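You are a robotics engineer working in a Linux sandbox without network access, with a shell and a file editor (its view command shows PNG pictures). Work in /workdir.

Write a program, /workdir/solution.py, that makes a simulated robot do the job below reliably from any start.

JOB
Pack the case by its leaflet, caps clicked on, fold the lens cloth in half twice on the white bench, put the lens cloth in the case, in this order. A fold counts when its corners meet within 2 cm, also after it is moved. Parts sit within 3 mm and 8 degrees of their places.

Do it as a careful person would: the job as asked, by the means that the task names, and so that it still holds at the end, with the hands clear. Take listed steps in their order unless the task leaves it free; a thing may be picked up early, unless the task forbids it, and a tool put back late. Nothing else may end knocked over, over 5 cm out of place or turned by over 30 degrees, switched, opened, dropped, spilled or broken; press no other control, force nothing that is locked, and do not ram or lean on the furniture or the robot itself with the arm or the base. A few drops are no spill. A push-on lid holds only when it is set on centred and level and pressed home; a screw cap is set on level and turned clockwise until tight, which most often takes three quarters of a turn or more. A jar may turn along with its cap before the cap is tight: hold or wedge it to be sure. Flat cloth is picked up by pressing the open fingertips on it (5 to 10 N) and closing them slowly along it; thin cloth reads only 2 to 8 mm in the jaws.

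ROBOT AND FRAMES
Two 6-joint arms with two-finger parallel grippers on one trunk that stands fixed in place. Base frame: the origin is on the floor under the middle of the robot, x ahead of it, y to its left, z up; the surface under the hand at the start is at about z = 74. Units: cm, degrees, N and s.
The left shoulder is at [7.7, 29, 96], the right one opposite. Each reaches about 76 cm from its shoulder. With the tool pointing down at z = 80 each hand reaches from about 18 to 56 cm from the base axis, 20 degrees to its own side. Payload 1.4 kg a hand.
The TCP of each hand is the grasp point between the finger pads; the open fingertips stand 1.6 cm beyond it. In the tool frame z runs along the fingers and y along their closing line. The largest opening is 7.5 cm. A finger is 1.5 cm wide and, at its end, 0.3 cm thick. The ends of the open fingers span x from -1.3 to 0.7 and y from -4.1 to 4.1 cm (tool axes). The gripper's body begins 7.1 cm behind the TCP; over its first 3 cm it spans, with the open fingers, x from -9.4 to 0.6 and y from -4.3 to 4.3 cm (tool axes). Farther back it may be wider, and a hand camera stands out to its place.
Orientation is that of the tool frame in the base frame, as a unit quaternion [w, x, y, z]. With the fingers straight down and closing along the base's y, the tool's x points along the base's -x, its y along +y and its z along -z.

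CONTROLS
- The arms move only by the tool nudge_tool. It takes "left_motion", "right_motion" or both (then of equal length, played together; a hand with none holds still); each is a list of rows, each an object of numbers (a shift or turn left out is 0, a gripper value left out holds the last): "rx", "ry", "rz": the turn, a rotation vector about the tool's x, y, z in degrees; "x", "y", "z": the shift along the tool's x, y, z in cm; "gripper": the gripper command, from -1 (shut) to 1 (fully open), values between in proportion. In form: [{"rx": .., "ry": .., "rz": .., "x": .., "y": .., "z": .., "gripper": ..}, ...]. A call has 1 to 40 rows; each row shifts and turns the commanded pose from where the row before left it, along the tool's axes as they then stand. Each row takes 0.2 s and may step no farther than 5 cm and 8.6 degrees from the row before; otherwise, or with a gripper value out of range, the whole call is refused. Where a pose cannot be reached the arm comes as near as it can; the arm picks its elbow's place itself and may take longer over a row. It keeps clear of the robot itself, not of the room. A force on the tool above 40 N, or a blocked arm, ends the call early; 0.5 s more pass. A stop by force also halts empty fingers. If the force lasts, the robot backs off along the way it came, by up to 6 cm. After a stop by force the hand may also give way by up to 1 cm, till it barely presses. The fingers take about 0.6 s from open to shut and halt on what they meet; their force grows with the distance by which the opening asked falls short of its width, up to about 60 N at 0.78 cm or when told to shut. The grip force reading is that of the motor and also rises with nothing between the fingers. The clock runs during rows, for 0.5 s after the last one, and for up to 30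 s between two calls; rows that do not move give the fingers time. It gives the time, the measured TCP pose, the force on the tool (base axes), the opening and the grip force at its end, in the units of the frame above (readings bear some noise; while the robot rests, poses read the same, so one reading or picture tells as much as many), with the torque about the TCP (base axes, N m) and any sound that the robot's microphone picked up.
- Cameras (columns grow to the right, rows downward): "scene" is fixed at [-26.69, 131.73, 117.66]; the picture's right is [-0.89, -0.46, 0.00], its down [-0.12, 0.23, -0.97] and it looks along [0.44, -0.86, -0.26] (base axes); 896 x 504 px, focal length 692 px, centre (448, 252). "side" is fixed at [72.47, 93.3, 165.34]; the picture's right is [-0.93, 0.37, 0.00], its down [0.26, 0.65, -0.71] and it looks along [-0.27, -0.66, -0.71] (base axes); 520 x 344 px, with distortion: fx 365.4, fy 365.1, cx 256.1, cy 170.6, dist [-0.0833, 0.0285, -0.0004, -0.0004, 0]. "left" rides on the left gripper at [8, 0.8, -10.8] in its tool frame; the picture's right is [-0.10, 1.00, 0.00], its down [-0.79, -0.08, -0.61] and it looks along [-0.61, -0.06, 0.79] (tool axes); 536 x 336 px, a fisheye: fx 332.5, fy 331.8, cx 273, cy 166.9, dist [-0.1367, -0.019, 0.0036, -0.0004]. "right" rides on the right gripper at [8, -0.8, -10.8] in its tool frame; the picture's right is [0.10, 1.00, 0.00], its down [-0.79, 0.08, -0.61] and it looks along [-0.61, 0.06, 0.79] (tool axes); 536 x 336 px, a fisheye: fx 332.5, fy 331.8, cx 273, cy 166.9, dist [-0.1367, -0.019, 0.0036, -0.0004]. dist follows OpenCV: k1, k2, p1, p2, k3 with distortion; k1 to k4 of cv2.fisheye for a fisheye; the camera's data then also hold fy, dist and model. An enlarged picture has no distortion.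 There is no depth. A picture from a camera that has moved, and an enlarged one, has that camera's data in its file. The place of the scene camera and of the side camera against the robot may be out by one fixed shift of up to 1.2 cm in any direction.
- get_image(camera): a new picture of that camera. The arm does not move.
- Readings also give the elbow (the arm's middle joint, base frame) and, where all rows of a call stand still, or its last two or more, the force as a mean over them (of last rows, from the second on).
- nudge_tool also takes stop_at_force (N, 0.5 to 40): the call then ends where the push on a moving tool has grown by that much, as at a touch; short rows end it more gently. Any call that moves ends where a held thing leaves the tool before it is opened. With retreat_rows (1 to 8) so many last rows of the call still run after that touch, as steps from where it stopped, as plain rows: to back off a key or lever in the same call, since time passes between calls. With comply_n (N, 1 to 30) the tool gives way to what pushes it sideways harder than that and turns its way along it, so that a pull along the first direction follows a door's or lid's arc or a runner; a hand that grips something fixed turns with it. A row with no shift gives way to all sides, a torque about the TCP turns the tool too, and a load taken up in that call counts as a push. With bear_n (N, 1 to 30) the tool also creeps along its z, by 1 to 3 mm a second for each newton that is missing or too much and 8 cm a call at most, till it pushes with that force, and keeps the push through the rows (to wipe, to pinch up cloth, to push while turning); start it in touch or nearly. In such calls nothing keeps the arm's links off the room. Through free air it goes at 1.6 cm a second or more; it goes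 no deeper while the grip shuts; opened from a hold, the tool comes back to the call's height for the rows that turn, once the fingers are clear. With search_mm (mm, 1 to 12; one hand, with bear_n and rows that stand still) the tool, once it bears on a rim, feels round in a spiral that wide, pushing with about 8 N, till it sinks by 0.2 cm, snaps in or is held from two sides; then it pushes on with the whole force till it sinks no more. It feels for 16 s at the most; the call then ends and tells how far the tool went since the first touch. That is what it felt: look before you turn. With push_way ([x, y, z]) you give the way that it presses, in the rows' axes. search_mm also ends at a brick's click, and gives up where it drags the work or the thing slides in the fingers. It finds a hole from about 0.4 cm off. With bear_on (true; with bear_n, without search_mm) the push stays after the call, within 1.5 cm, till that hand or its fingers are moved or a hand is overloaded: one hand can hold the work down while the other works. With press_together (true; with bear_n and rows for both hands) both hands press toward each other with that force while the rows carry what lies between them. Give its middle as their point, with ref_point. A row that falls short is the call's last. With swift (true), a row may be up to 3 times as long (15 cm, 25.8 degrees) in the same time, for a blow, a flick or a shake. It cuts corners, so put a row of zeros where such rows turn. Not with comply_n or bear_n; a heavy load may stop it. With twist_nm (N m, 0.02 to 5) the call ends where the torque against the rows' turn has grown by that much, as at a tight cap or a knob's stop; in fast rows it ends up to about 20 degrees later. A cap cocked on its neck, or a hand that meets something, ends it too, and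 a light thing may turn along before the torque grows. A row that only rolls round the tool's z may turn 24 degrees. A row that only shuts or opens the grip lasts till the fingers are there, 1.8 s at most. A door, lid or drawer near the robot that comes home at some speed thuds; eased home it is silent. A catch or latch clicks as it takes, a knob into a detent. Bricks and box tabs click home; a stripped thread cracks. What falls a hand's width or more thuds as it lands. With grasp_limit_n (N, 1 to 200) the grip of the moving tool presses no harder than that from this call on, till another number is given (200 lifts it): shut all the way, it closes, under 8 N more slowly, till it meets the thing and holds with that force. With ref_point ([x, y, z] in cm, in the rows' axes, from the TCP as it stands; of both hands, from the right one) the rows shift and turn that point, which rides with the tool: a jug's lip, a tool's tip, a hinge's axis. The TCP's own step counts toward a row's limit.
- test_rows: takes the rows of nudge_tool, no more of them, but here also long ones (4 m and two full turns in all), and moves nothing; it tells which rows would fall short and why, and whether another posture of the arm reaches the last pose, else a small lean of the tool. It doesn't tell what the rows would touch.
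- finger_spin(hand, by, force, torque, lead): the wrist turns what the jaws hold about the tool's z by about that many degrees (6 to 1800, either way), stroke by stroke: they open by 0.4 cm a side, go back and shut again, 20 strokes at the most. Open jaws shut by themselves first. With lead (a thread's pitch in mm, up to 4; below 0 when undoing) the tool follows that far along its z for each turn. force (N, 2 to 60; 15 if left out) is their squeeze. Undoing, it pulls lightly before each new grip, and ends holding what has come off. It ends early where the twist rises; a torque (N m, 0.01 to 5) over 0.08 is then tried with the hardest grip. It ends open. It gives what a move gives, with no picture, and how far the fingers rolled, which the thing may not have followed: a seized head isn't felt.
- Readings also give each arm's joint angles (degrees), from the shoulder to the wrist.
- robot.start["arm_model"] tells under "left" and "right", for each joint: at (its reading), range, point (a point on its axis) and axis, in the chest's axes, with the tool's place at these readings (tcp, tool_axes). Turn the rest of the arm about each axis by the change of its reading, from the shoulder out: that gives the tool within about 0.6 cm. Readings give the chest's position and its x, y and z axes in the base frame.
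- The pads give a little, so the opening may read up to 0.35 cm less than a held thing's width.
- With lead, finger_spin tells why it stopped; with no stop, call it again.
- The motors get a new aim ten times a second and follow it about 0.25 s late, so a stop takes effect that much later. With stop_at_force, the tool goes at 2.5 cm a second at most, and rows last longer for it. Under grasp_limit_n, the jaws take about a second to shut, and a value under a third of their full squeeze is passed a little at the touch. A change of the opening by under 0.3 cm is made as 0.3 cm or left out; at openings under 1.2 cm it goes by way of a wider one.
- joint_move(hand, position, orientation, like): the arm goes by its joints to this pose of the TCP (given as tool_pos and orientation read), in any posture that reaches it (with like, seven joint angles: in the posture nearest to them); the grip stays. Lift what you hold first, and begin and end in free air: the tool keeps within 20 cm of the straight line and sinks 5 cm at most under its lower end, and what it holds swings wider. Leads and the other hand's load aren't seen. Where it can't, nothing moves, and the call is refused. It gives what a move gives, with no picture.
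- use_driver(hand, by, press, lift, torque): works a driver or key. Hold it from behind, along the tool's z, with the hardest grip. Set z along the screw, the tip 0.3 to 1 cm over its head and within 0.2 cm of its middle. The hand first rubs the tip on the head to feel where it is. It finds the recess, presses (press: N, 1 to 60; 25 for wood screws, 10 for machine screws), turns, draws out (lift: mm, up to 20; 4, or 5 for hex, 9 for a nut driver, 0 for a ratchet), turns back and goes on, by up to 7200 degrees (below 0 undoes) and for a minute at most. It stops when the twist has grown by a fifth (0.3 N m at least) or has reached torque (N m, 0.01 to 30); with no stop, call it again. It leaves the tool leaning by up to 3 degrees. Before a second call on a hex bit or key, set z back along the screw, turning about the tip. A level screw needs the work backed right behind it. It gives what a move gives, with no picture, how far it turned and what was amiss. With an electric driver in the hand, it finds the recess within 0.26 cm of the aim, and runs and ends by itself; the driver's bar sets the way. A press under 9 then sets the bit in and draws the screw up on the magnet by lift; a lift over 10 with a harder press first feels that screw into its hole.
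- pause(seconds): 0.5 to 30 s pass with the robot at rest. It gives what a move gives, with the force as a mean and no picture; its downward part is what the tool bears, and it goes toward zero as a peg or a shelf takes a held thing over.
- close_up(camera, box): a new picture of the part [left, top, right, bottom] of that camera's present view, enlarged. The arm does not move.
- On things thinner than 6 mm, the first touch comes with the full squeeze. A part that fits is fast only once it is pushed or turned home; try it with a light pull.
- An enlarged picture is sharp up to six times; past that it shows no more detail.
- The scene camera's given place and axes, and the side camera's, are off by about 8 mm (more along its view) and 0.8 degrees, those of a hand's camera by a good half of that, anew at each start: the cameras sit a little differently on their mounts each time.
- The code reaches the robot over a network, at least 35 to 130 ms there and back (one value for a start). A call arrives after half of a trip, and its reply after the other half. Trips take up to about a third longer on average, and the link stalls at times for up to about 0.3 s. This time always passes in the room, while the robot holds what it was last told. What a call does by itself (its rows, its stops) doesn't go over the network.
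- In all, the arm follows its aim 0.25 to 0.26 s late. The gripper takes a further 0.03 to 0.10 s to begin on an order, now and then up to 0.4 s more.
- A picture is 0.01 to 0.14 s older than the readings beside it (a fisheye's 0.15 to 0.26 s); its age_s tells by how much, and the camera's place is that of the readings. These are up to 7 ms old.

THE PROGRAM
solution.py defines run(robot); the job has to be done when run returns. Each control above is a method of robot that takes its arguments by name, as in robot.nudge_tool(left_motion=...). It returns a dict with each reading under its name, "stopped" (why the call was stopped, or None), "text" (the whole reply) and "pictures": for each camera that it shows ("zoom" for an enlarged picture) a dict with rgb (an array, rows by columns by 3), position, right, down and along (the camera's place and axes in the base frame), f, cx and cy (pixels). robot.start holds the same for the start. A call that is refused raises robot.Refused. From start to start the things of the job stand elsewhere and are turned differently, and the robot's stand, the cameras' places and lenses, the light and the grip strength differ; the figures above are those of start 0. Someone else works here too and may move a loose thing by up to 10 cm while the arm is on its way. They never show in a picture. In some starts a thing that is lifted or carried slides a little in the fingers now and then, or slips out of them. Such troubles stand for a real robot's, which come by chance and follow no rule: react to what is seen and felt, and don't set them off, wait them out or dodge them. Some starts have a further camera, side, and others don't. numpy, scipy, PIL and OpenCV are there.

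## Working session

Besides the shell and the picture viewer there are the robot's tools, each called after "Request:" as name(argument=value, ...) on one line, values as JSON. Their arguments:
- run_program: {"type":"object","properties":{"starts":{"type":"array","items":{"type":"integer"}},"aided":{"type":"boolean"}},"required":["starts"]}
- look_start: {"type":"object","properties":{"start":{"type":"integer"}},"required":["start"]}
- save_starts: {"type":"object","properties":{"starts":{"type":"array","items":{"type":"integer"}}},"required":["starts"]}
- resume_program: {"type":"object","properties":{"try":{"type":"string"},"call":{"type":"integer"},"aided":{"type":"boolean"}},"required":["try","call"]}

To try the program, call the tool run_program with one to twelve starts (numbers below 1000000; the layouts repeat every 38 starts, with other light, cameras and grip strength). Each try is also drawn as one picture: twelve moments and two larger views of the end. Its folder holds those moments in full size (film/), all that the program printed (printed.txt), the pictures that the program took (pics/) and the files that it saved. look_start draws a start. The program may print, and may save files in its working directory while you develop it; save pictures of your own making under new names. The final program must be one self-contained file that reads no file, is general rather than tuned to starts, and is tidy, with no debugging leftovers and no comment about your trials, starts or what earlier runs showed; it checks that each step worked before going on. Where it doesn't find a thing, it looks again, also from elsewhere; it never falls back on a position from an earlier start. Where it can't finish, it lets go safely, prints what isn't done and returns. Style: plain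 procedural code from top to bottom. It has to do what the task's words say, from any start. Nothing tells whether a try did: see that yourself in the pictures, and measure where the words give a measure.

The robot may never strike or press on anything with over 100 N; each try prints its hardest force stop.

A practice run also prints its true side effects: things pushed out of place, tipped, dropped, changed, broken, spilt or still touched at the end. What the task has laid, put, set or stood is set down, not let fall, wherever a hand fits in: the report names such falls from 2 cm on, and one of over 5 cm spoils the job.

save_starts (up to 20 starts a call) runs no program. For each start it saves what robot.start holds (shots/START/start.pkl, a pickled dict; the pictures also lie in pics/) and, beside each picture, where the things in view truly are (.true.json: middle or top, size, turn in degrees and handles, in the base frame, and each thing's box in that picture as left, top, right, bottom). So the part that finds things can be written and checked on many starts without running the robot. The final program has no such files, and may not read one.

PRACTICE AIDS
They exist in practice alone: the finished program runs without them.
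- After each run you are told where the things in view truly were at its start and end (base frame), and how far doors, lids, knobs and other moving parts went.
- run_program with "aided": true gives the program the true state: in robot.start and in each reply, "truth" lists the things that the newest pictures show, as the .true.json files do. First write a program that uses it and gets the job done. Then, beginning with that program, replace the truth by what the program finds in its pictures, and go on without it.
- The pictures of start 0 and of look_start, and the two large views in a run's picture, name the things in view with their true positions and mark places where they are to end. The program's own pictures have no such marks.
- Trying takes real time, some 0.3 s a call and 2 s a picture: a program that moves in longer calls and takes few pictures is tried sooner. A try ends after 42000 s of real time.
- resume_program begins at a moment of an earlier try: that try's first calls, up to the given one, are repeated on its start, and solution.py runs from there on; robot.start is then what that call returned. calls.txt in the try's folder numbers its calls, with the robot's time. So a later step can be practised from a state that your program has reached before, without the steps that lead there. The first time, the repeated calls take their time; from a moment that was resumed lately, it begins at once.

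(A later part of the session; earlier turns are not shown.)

View /workdir/v/a.png

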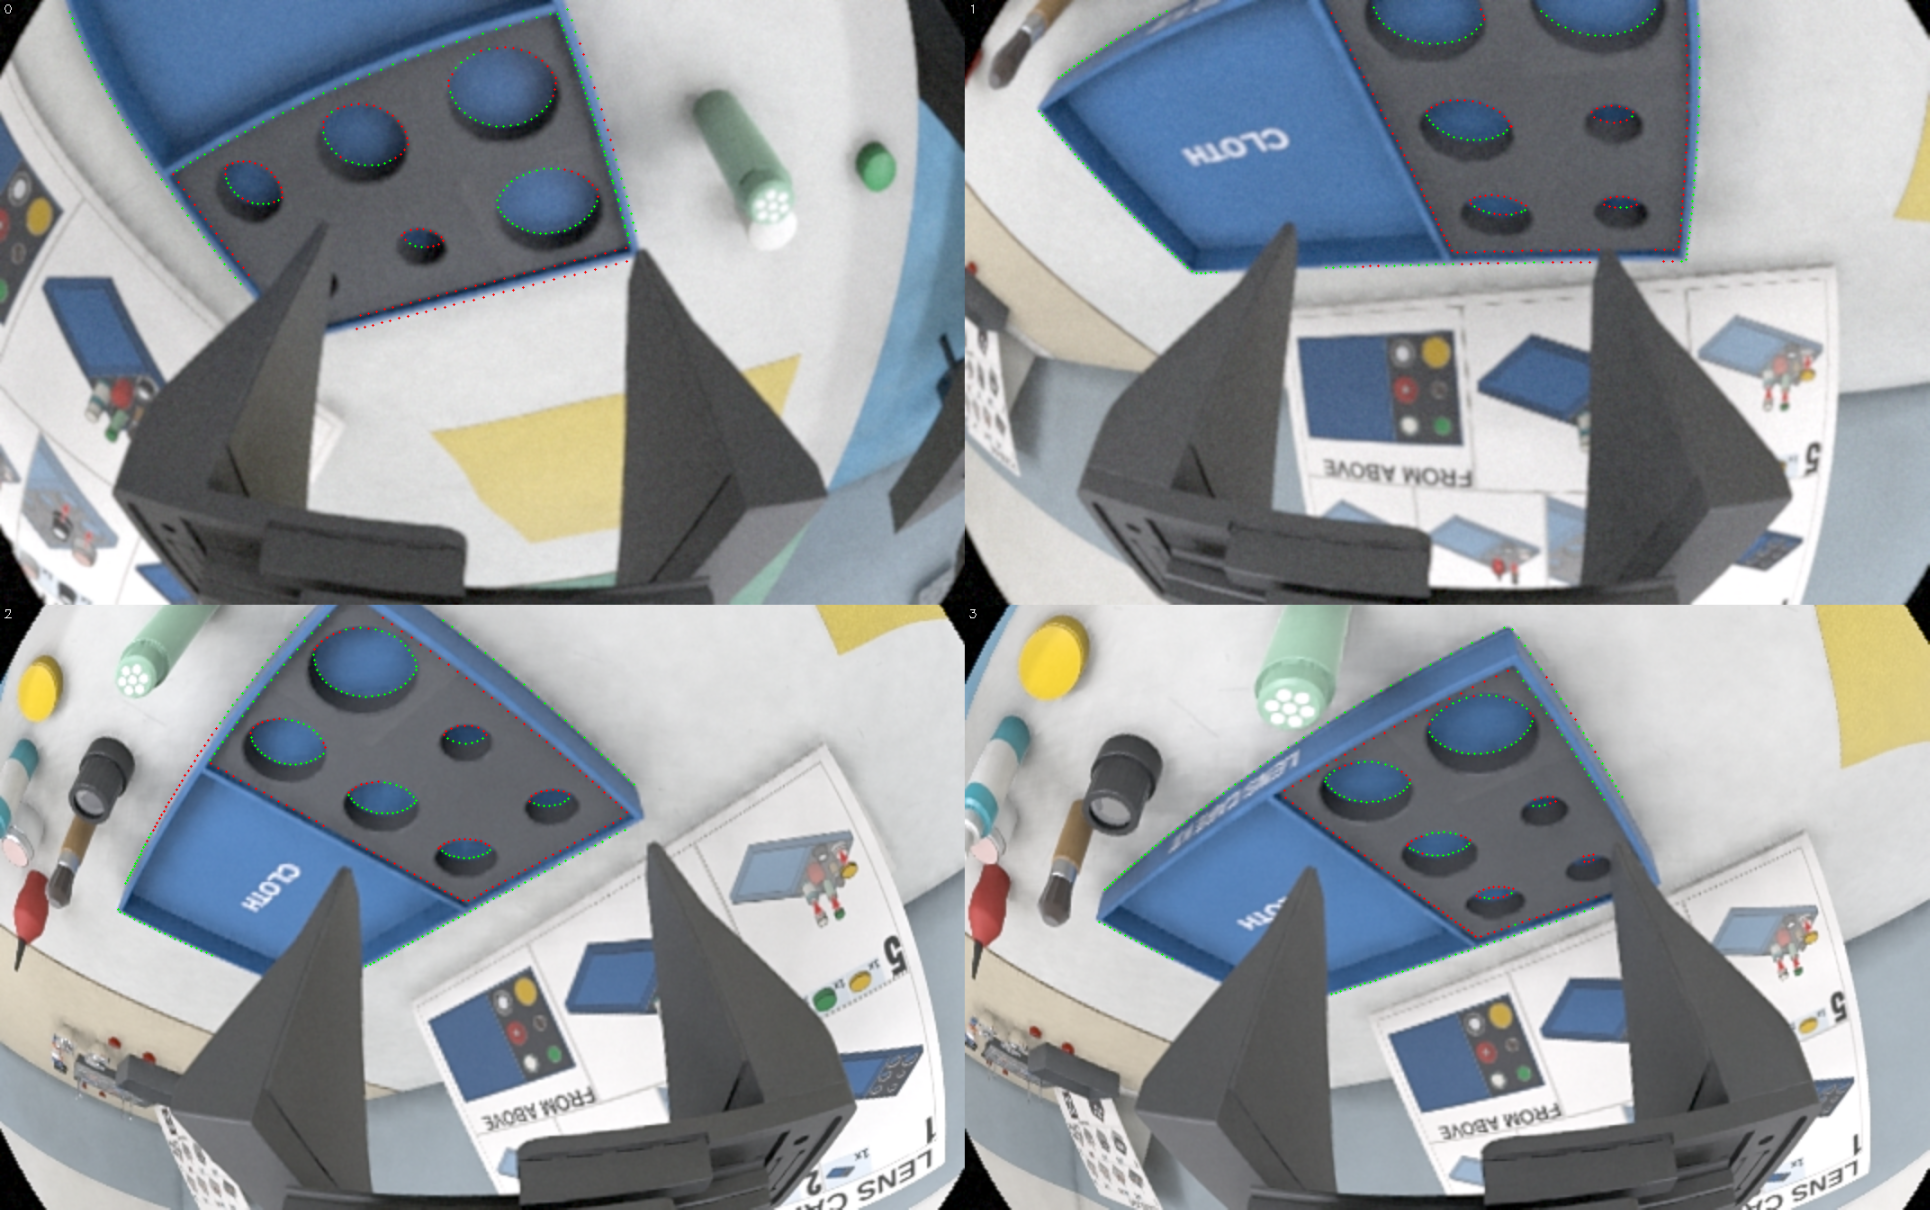

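```bash
cd /workdir; ls; ls dev runs v | head -120; cat dev/lib0.py; cat dev/mk.sh
```

```text
__pycache__
dev
pics
runs
shots
solution.py
start0
summ.txt
v
dev:
c0.py
cal.pkl
e1.py
e2.py
e3.py
e4.py
g1.py
g2.py
k1.py
lay.py
lib0.py
mk.sh
mont.py
summ.py
t1.py
t2.py
vis0.py

runs:
003_start4
004_start4
005_start12
006_start4
007_start4
008_start2
008_start21
008_start3
008_start4
009_start35
009_start4

v:
a.png
b.png
lay.png
import numpy as np, cv2, time, pickle
from scipy.spatial.transform import Rotation as Ro
np.set_printoptions(precision=2,suppress=True,linewidth=160)
SIGN={'left':1.0,'right':-1.0}
LIM=np.array([[-148,173],[-88,118],[2,175],[-88,88],[2,178],[-118,118]],float)
UPPER,FORE,BEND=26.4,np.hypot(24.5,6.0),np.arctan2(24.5,6.0)
def rot(v): return Ro.from_rotvec(np.radians(v)).as_matrix()
def pose(R,p):
    T=np.eye(4);T[:3,:3]=R;T[:3,3]=p;return T
def inv(T): return pose(T[:3,:3].T,-T[:3,:3].T@T[:3,3])
def tool(p,yaw=0,pitch=0):
    return pose(rot([0,0,yaw])@rot([0,180-pitch,0]),p)
def chain(hand,q):
    s=SIGN[hand]
    P=np.array([[6,30*s,92],[8,30*s,96],[8,30*s,122.4],[32.5,30*s,128.4],[39.9,30*s,128.4],[43.4,30*s,128.4]])
    A=np.array([[0,0,-s],[0,1,0],[0,1,0],[0,1,0],[0,0,s],[-s,0,0]])
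    T=np.eye(4);pts=[];ax=[]
    for p,a,v in zip(P,A,np.asarray(q)-[0,0,90,0,90,0]):
        pts.append(T[:3,:3]@p+T[:3,3]);ax.append(T[:3,:3]@a)
        r=rot(a*v);T=T@pose(r,p-r@p)
    return T@tool([56.53,30*s,124.0],0,90),np.array(pts),np.array(ax)
def fk(hand,q): return chain(hand,q)[0]
def ik(hand,T):
    s=SIGN[hand];T=np.asarray(T)
    x,z,p=T[...,:3,0],T[...,:3,2],T[...,:3,3]
    w=p-16.63*z-4.4*x-[6,30*s,96]
    az=np.arctan2(w[...,1],w[...,0]);c,n=np.cos(az),np.sin(az)
    zr,zl,zu=z[...,0]*c+z[...,1]*n,-z[...,0]*n+z[...,1]*c,z[...,2]
    xr,xl,xu=x[...,0]*c+x[...,1]*n,-x[...,0]*n+x[...,1]*c,x[...,2]
    phi=np.arctan2(-zu,zr);phi=np.where(phi<-np.pi/2,phi+2*np.pi,phi);b=np.arcsin(np.clip(zl,-1,1))
    r=np.hypot(w[...,0],w[...,1])-2-7.4*np.cos(phi);h=w[...,2]+7.4*np.sin(phi)
    k=(r*r+h*h-UPPER**2-FORE**2)/(2*UPPER*FORE)
    e=np.arccos(np.where(abs(k)<=1,k,np.nan))
    q2=np.arctan2(r,h)-np.arctan2(FORE*np.sin(e),UPPER+FORE*np.cos(e))
    q3=e-BEND+np.pi/2
    q4=phi-q2-(q3-np.pi/2)
    x0=-xr*np.sin(phi)-xu*np.cos(phi)
    y0=-np.sin(b)*(xr*np.cos(phi)-xu*np.sin(phi))+np.cos(b)*xl
    return np.degrees(np.stack([-s*az,q2,q3,q4,np.pi/2+s*b,-s*np.arctan2(y0,x0)],-1))
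def margin(q): return np.nan_to_num(np.minimum(q-LIM[:,0],LIM[:,1]-q).min(-1),nan=-99)
def read(r,hand):
    w,x,y,z=r[hand+'_orientation'];return pose(Ro.from_quat([x,y,z,w]).as_matrix(),r[hand+'_tool_pos'])
def joints(r,hand): return np.delete(r[hand+'_joint angles'],2)
def diff(A,B):
    D=inv(A)@B;return D[:3,3],np.degrees(Ro.from_matrix(D[:3,:3]).as_rotvec())
def row(A,B):
    t,v=diff(A,B);return dict(zip(['x','y','z','rx','ry','rz'],[float(a) for a in (*t,*v)]))
def line(A,B,step=3.0,turn=7.0,n=None):
    t,v=diff(A,B);n=n or max(1,int(np.ceil(max(np.linalg.norm(t)/step,np.linalg.norm(v)/turn))))
    return [A@pose(rot(v*k/n),t*k/n) for k in range(1,n+1)]
S={}
def init(robot):
    S['robot']=robot;S['r']=robot.start;S['log']=[]
    for h in SIGN:S[h]=read(robot.start,h)
def play(hand,poses,grip=None,**k):
    for i in range(0,len(poses),40):
        rows=[]
        for T in poses[i:i+40]:
            rows.append(row(S[hand],T));S[hand]=T
            if grip is not None: rows[-1]['gripper']=grip
        S['r']=r=S['robot'].nudge_tool(**{hand+'_motion':rows},**k)
        S['log'].append((hand,S[hand].copy(),{a:b for a,b in r.items() if a!='pictures'}))
        if r['stopped']:
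            print('STOP',r['stopped']);S[hand]=read(r,hand);break
    return r
def go(hand,T,step=3.0,grip=None,**k): return play(hand,line(S[hand],T,step),grip,**k)
def show(hand,tag=''):
    r=S['r'];T=read(r,hand)
    print(tag,hand,'t',r['time_s'],'pos',T[:3,3],'err',T[:3,3]-S[hand][:3,3],'dq',joints(r,hand)-ik(hand,S[hand]),'F',r[hand+'_wrist_force'],'w',r[hand+'_width'],r[hand+'_gripper_force'])
def proj(pic,P):
    v=np.asarray(P,float)-pic['position'];x,y,z=v@pic['right'],v@pic['down'],v@pic['along']
    if pic.get('model')=='fisheye':
        r=np.hypot(x,y)+1e-9;t=np.arctan2(r,z);k=pic['dist'];d=t*(1+k[0]*t**2+k[1]*t**4+k[2]*t**6+k[3]*t**8)/r
        return np.stack([pic['cx']+pic['f']*x*d,pic['cy']+pic['fy']*y*d],-1)
    return np.stack([pic['cx']+pic['f']*x/z,pic['cy']+pic['f']*y/z],-1)
def zoom(cam,P,half,pic=None):
    pic=pic or S['robot'].start['pictures'][cam];u=proj(pic,P);k=pic['f']*half/np.linalg.norm(np.asarray(P)-pic['position'])
    H,W=pic['rgb'].shape[:2]
    return S['robot'].close_up(camera=cam,box=[int(max(0,u[0]-k)),int(max(0,u[1]-k)),int(min(W,u[0]+k)),int(min(H,u[1]+k))])['pictures']['zoom']
#!/bin/bash
cd /workdir/dev; cat "$@" > /workdir/solution.py; python3 -m py_compile /workdir/solution.py
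```

```bash
cd /workdir; cat dev/vis0.py; cat dev/c0.py; cat dev/e4.py; cat dev/lay.py dev/mont.py
```

```text
from lib0 import *
POCKET={'tin':(-6.2,12.6,2.3),'loupe':(-6.2,6.4,2.1),'brush':(0,12.6,1.1),'blower':(0,6.4,1.9),'swab':(6.2,12.6,1.3),'cleaner':(6.2,6.4,1.7)}
COL={'table':(1,1,1),'blue':(.17,.38,.68),'foam':(.3,.3,.31),'finger':(.2,.2,.2)}
MAT=list(COL);RGB=np.array([COL[m] for m in MAT],float);M={m:i for i,m in enumerate(MAT)}
def app(T,P): return np.asarray(P,float)@T[:3,:3].T+T[:3,3]
def view(pic):
    rgb=pic['rgb'].astype(np.float32)
    lo,hi=rgb.min(2),rgb.max(2);ok=(lo>0.6*hi)&(hi>40)
    ok&=hi>=np.percentile(hi[ok],60)
    c={'T':pose(np.array([pic['right'],pic['down'],pic['along']]).T,pic['position']),'f':np.array([pic['f'],pic.get('fy',pic['f'])]),'c':np.array([pic['cx'],pic['cy']]),'k':pic.get('dist') if pic.get('model')=='fisheye' else None}
    c['T'][:3,:3]=Ro.from_matrix(c['T'][:3,:3]).as_matrix()
    c['im']=rgb/np.median(rgb[ok],0);return c
def bend(c,t):
    if c['k'] is None: return np.tan(np.minimum(t,1.45))
    k=c['k'];t=np.minimum(t,1.35);return t*(1+k[0]*t**2+k[1]*t**4+k[2]*t**6+k[3]*t**8)
def pix(c,V):
    r=np.hypot(V[...,0],V[...,1])+1e-9
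    return c['c']+c['f']*V[...,:2]*(bend(c,np.arctan2(r,V[...,2]))/r)[...,None]
def project(c,P): return pix(c,app(inv(c['T']),P))
def rays(c,U):
    n=(U-c['c'])/c['f'];d=np.linalg.norm(n,axis=-1)+1e-9;ts=np.linspace(0,1.35,400);t=np.interp(d,bend(c,ts),ts)
    return np.concatenate([n*(np.sin(t)/d)[...,None],np.cos(t)[...,None]],-1)@c['T'][:3,:3].T
def slab(o,d,N,b):
    num=b-N@o;den=d@N.T;t=num/np.where(abs(den)<1e-9,1e-9,den)
    a=np.where(den<0,t,0).max(-1);e=np.where(den>=0,t,np.inf).min(-1)
    return np.where(a<e,a,np.inf)
def hit_case(o,d):
    t=slab(o,d,np.r_[np.eye(3),-np.eye(3)],np.array([9.7,16.1,2.4,9.7,16.1,0]))
    at=lambda z:o[:2]+d[:,:2]*((z-o[2])/d[:,2:])
    foam=(abs(at(2.4)-[0,9.5])<[9.3,6.2]).all(1)&(abs(at(FZ)-[0,9.5])<[9.3,6.2]).all(1)&np.isfinite(t)
    m=np.where(foam,M['foam'],M['blue'])
    for x,y,r in POCKET.values():
        m[foam&(np.linalg.norm(at(FZ-.1)-[x,y],axis=1)<r+CL)&(np.linalg.norm(at(FL)-[x,y],axis=1)<r+CL)]=M['blue']
    return t,m
FZ,FL,CL=1.9,.4,.09
def seg(a,b,step=.5):
    a,b=np.array(a,float),np.array(b,float);n=max(2,int(np.linalg.norm(b-a)/step))
    return np.c_[a+(b-a)*((np.arange(n)+.5)/n)[:,None],np.tile((b-a)/np.linalg.norm(b-a),(n,1))]
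def ring(x,y,z,r,step=.3):
    n=max(8,int(2*np.pi*r/step));a=np.arange(n)*2*np.pi/n
    return np.c_[x+r*np.cos(a),y+r*np.sin(a),z+0*a,-np.sin(a),np.cos(a),0*a]
def case_edges():
    E=[];K=[]
    for k,(y0,y1,x,z) in enumerate(((-16.1,16.1,9.7,2.4),(-16.1,16.1,9.7,0),(3.3,15.7,9.3,2.4),(3.3,15.7,9.3,FZ))):
        C=[(-x,y0,z),(x,y0,z),(x,y1,z),(-x,y1,z)]
        for i in range(4):E.append(seg(C[i-1],C[i]));K+=[k]*len(E[-1])
    for x,y,r in POCKET.values():
        for k,z in ((4,FZ-.1),(5,FL)):E.append(ring(x,y,z,r+CL));K+=[k]*len(E[-1])
    return np.vstack(E),np.array(K)
from scipy.spatial import ConvexHull
def finger_hulls(w):
    H=[]
    for s in (1,-1):
        P=np.array([[x,s*(w/2+y),z] for z,xs,ys in ((1.8,(.9,-1.0),(-.15,.5)),(-7.3,(1.,-9.6),(-.15,2.9))) for x in xs for y in ys]);H.append(ConvexHull(P).equations)
    H.append(ConvexHull([[x,y,z] for x in (1,-9.5) for y in (-7,7) for z in (-6,-12)]).equations)
    return H
def label(c,U,Tc,tool,w):
    d=rays(c,U);o=c['T'][:3,3];t,m=hit_case(app(inv(Tc),o),d@Tc[:3,:3]);m[~np.isfinite(t)]=M['table']
    for H in finger_hulls(w):
        m[np.isfinite(slab(app(inv(tool),o),d@tool[:3,:3],H[:,:3],-H[:,3]))]=-1
    h,wd=c['im'].shape[:2];m[(U<3).any(1)|(U>[wd-4,h-4]).any(1)|(np.linalg.norm((U-c['c'])/c['f'],axis=1)>.88)]=-1
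    return m
def sample(c,U):
    U=U.astype(np.float32);return cv2.remap(c['im'],U[...,0],U[...,1],cv2.INTER_LINEAR,borderMode=cv2.BORDER_REPLICATE)
def fit_case(c,Tc,tool,w,dbg=None):
    E,K=case_edges();G=inv(c['T'])@tool
    for L in (30,30,16,10,5,3,3):
        tool=c['T']@G
        P=app(Tc,E[:,:3]);U=project(c,P);n=project(c,app(Tc,E[:,:3]+.01*E[:,3:]))-U;n=n[:,::-1]*[1,-1]/(np.linalg.norm(n,axis=1)[:,None]+1e-12)
        a,b=label(c,U-.15*n,Tc,tool,w),label(c,U+.15*n,Tc,tool,w)
        ok=(a!=b)&(a>=0)&(b>=0)&(label(c,U-2.5*n,Tc,tool,w)==a)&(label(c,U+2.5*n,Tc,tool,w)==b)
        P,U,n,a,b,k=P[ok],U[ok],n[ok],a[ok],b[ok],K[ok]
        s=np.arange(-L-2,L+2.01,.5);prof=sample(c,U[:,None]+s[None,:,None]*n[:,None])
        A,B=prof[:,:-8],prof[:,8:];s=s[4:-4]
        dirn=RGB[b]-RGB[a];gr=np.einsum('nsk,nk->ns',prof[:,6:-2]-prof[:,2:-6],dirn)/(dirn**2).sum(1)[:,None]
        like=np.exp(-(((A-RGB[a][:,None])**2).sum(-1)+((B-RGB[b][:,None])**2).sum(-1))/(2*.45**2))
        i=np.argmax(np.minimum(gr,.6)*like*np.exp(-.5*(s/L)**2) if L>5 else gr,1);r=np.arange(len(i));i=np.clip(i,1,len(s)-2)
        y0,y1,y2=gr[r,i-1],gr[r,i],gr[r,i+1];e=s[i]+.5*np.clip(.5*(y0-y2)/np.minimum(y0-2*y1+y2,-1e-6),-1,1)
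        good=y1>.2
        V=app(inv(c['T']),P);J=[]
        for d in np.eye(6)*.01: J.append(((pix(c,app(pose(rot(d[3:]),d[:3]),V))-U)*n).sum(1)/.01)
        J=np.array(J).T;x=np.zeros(6)
        for it in range(8):
            wt=good/(1+((e-J@x)/(.15*L+.2))**2)**(1 if it<4 else 2);x=np.linalg.solve(J.T@(J*wt[:,None])+np.eye(6)*(L*L*.05),J.T@(wt*e))
        c['T']=c['T']@inv(pose(rot(x[3:]),x[:3]))
    res=e-J@x;inl=good&(abs(res)<1)
    c['H']=J[inl].T@J[inl]
    c['res']=[(np.median((res*np.where(b==M['blue'],1,-1))[inl&(k==j)]) if (inl&(k==j)).sum()>5 else np.nan) for j in range(6)]
    if dbg is not None:
        im=cv2.resize((np.clip(c['im'][...,::-1],0,1.2)/1.2)**.7*255,None,fx=2,fy=2).astype(np.uint8)
        for u,g in zip(U,inl): cv2.circle(im,(int(u[0]*2+1),int(u[1]*2+1)),1,(0,255,0) if g else (0,0,255),-1)
        dbg.append(im)
    return inl.sum(),len(inl),res[inl].std()
if __name__=='__main__':
    import glob
    from mont import mont
    OUT={}
    for f in sorted(glob.glob('../runs/008_*/d.pkl')):
        D,log,tr=pickle.load(open(f,'rb'));cc=[t['centre'] for t in tr if t['name']=='blue case'][0];Tc=pose(np.eye(3),[cc[0],cc[1],74]);dbg=[];O=[]
        for h,T,r,pic in D:
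            c=view(pic);T0=c['T'].copy();q=fit_case(c,Tc,read(r,h),r[h+'_width'],dbg)
            O.append((h,T,r,T0,c['T'],c['H'],q,c['res']))
            tl=read(r,h);d=diff(tl,c['T']@inv(T0)@tl)
            if '_start4' in f: print(h,q[0],q[1],round(q[2],2),d[0],d[1],np.array(c['res']))
        OUT[f]=O;print(f,np.nanmedian([o[7] for o in O],0),np.array([o[6][0]/o[6][1] for o in O]))
    pickle.dump(OUT,open('cal.pkl','wb'))
    mont([dbg[i] for i in (0,3,16,20)],2,'../v/a.png',.9)
def cloth(tag=''):
    r=S['robot'].get_image(camera='scene')
    for t in r['truth']:
        if t['name']=='lens cloth': print(tag,t['centre'],t['own_corners'],t['top_z'],t['lies_open']);return t
def pinch(h,T,w=4.0,f=7,n=8,shots=False):
    g=w/3.75-1
    up=pose(np.eye(3),[0,0,1.0])
    go(h,up@up@up@up@T,grip=g);go(h,T,step=1);show(h,'above')
    r=play(h,[S[h]]*10,bear_n=f);show(h,'bear')
    if shots: zoom('scene',T[:3,3],7);S['robot'].get_image(camera=h)
    rows=[{'gripper':float(a)} for a in np.linspace(g,-1,n+1)[1:]]+[{}]*2
    S['r']=r=S['robot'].nudge_tool(**{h+'_motion':rows},bear_n=f);show(h,'shut');print([l for l in r['text'].split('\n') if not l.startswith(('left','right','chest','time'))])
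    if shots: zoom('scene',T[:3,3],7);S['robot'].get_image(camera=h)
def run(robot):
    init(robot);D={}
    T={t['name']:t for t in robot.start['truth']}
    go('right',tool([28,-20,103],0,0))
    for n,t in T.items():
        if 'foot_top_z' in t: D[n]=(t,zoom('scene',t['centre'],max(3.5,t['size'][2]*.6) if n!='blue case' else 11))
    c=np.array(T['blue case']['centre'])
    D['foam']=(T['blue case'],zoom('scene',c+[0,9,0],6))
    D['leaf']=(T['blue case'],zoom('scene',c+[24,0,12],26))
    D['robot']=(T['blue case'],zoom('scene',[10,-10,90],35))
    h='right'
    for k,(p,yaw,pitch) in enumerate(((c+[-8,6,14],20,10),(c+[-8,6,14],20,10),(c+[-4,2,12],40,0),(c+[-4,2,12.5],40,0))):
        X=tool(p,yaw,pitch);q=Ro.from_matrix(X[:3,:3]).as_quat()
        S['r']=r=robot.joint_move(hand=h,position=[float(a) for a in p],orientation=[float(a) for a in np.roll(q,1)]);S[h]=X;show(h,'jm');print(r['stopped'])
        play(h,[X]);show(h)
        if k%2: continue
        pic=robot.get_image(camera=h)['pictures'][h]
        D['hand%d'%k]=(T['blue case'],zoom(h,c+[0,9,0],11,pic))
        D['handw%d'%k]=(T['blue case'],zoom(h,c+[0,3,0],20,pic))
    pickle.dump(D,open('d.pkl','wb'))
import json,glob,pickle,cv2,numpy as np
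from mont import mont
def truth(s):
    T={}
    for c in ['scene','right','left','side']:
        try:
            for t in json.load(open(f'shots/{s}/pics/000_{c}.true.json'))['things']: T[t['name']]=t
        except Exception as e: pass
    return T
COL={'polish tin':(180,180,255),'eye loupe':(0,0,0),'lens brush':(30,80,140),'dust blower':(0,0,220),'swab tube':(140,220,140),'lens cleaner':(200,180,0),'cleaner cap':(150,150,150),'swab cap':(0,150,0),'polish cap':(0,200,240)}
if __name__=='__main__':
    ims=[]
    for s in range(38):
        T=truth(s)
        im=np.full((240,390,3),255,np.uint8)
        P=lambda x,y:(int(195-y*3),int(260-x*3))
        for n,t in T.items():
            if n in COL: cv2.circle(im,P(*t['centre'][:2]),int(t['size'][0]*1.5),COL[n],-1)
        c=T['blue case']['centre'];cv2.rectangle(im,P(c[0]-9.7,c[1]-16.1),P(c[0]+9.7,c[1]+16.1),(200,0,0),1)
        cv2.polylines(im,[np.array([P(*p[:2]) for p in T['lens cloth']['corners']])],True,(0,180,220),1)
        c=T['white bench']['top'];cv2.rectangle(im,P(c[0]-34,c[1]-59.5),P(c[0]+34,c[1]+59.5),(100,100,100),1)
        if 'leaflet' in T:
            c=T['leaflet']['centre'];cv2.rectangle(im,P(c[0]-9.6,c[1]-21),P(c[0]+9.6,c[1]+21),(100,0,100),1)
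        for y in (29,-29): cv2.circle(im,P(7.7,y),4,(0,0,0),-1)
        cv2.rectangle(im,(0,0),(389,239),(0,0,0),1)
        ims.append(im)
        print(s,T['blue case']['centre'],T['blue case']['yaw'],T['white bench']['top'],T['white bench']['yaw'],T.get('leaflet',{}).get('centre'),T.get('leaflet',{}).get('yaw'),len(T),[n for n in COL if n not in T])
    mont(ims,5,'v/lay.png')
import sys,cv2,numpy as np
def mont(files,cols,out,scale=1.0,labels=None):
    ims=[cv2.imread(f) if isinstance(f,str) else f for f in files]
    h=max(i.shape[0] for i in ims);w=max(i.shape[1] for i in ims)
    rows=(len(ims)+cols-1)//cols
    M=np.zeros((rows*h,cols*w,3),np.uint8)
    for k,i in enumerate(ims):
        i=i.copy()
        l=labels[k] if labels else (files[k][-28:] if isinstance(files[k],str) else str(k))
        cv2.putText(i,str(l),(4,14),0,0.45,(0,0,0),3);cv2.putText(i,str(l),(4,14),0,0.45,(255,255,255),1)
        M[k//cols*h:k//cols*h+i.shape[0],k%cols*w:k%cols*w+i.shape[1]]=i
    if scale!=1:M=cv2.resize(M,None,fx=scale,fy=scale,interpolation=cv2.INTER_AREA if scale<1 else cv2.INTER_CUBIC)
    cv2.imwrite(out,M)
if __name__=='__main__':
    mont(sys.argv[4:],int(sys.argv[1]),sys.argv[3],float(sys.argv[2]))
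```

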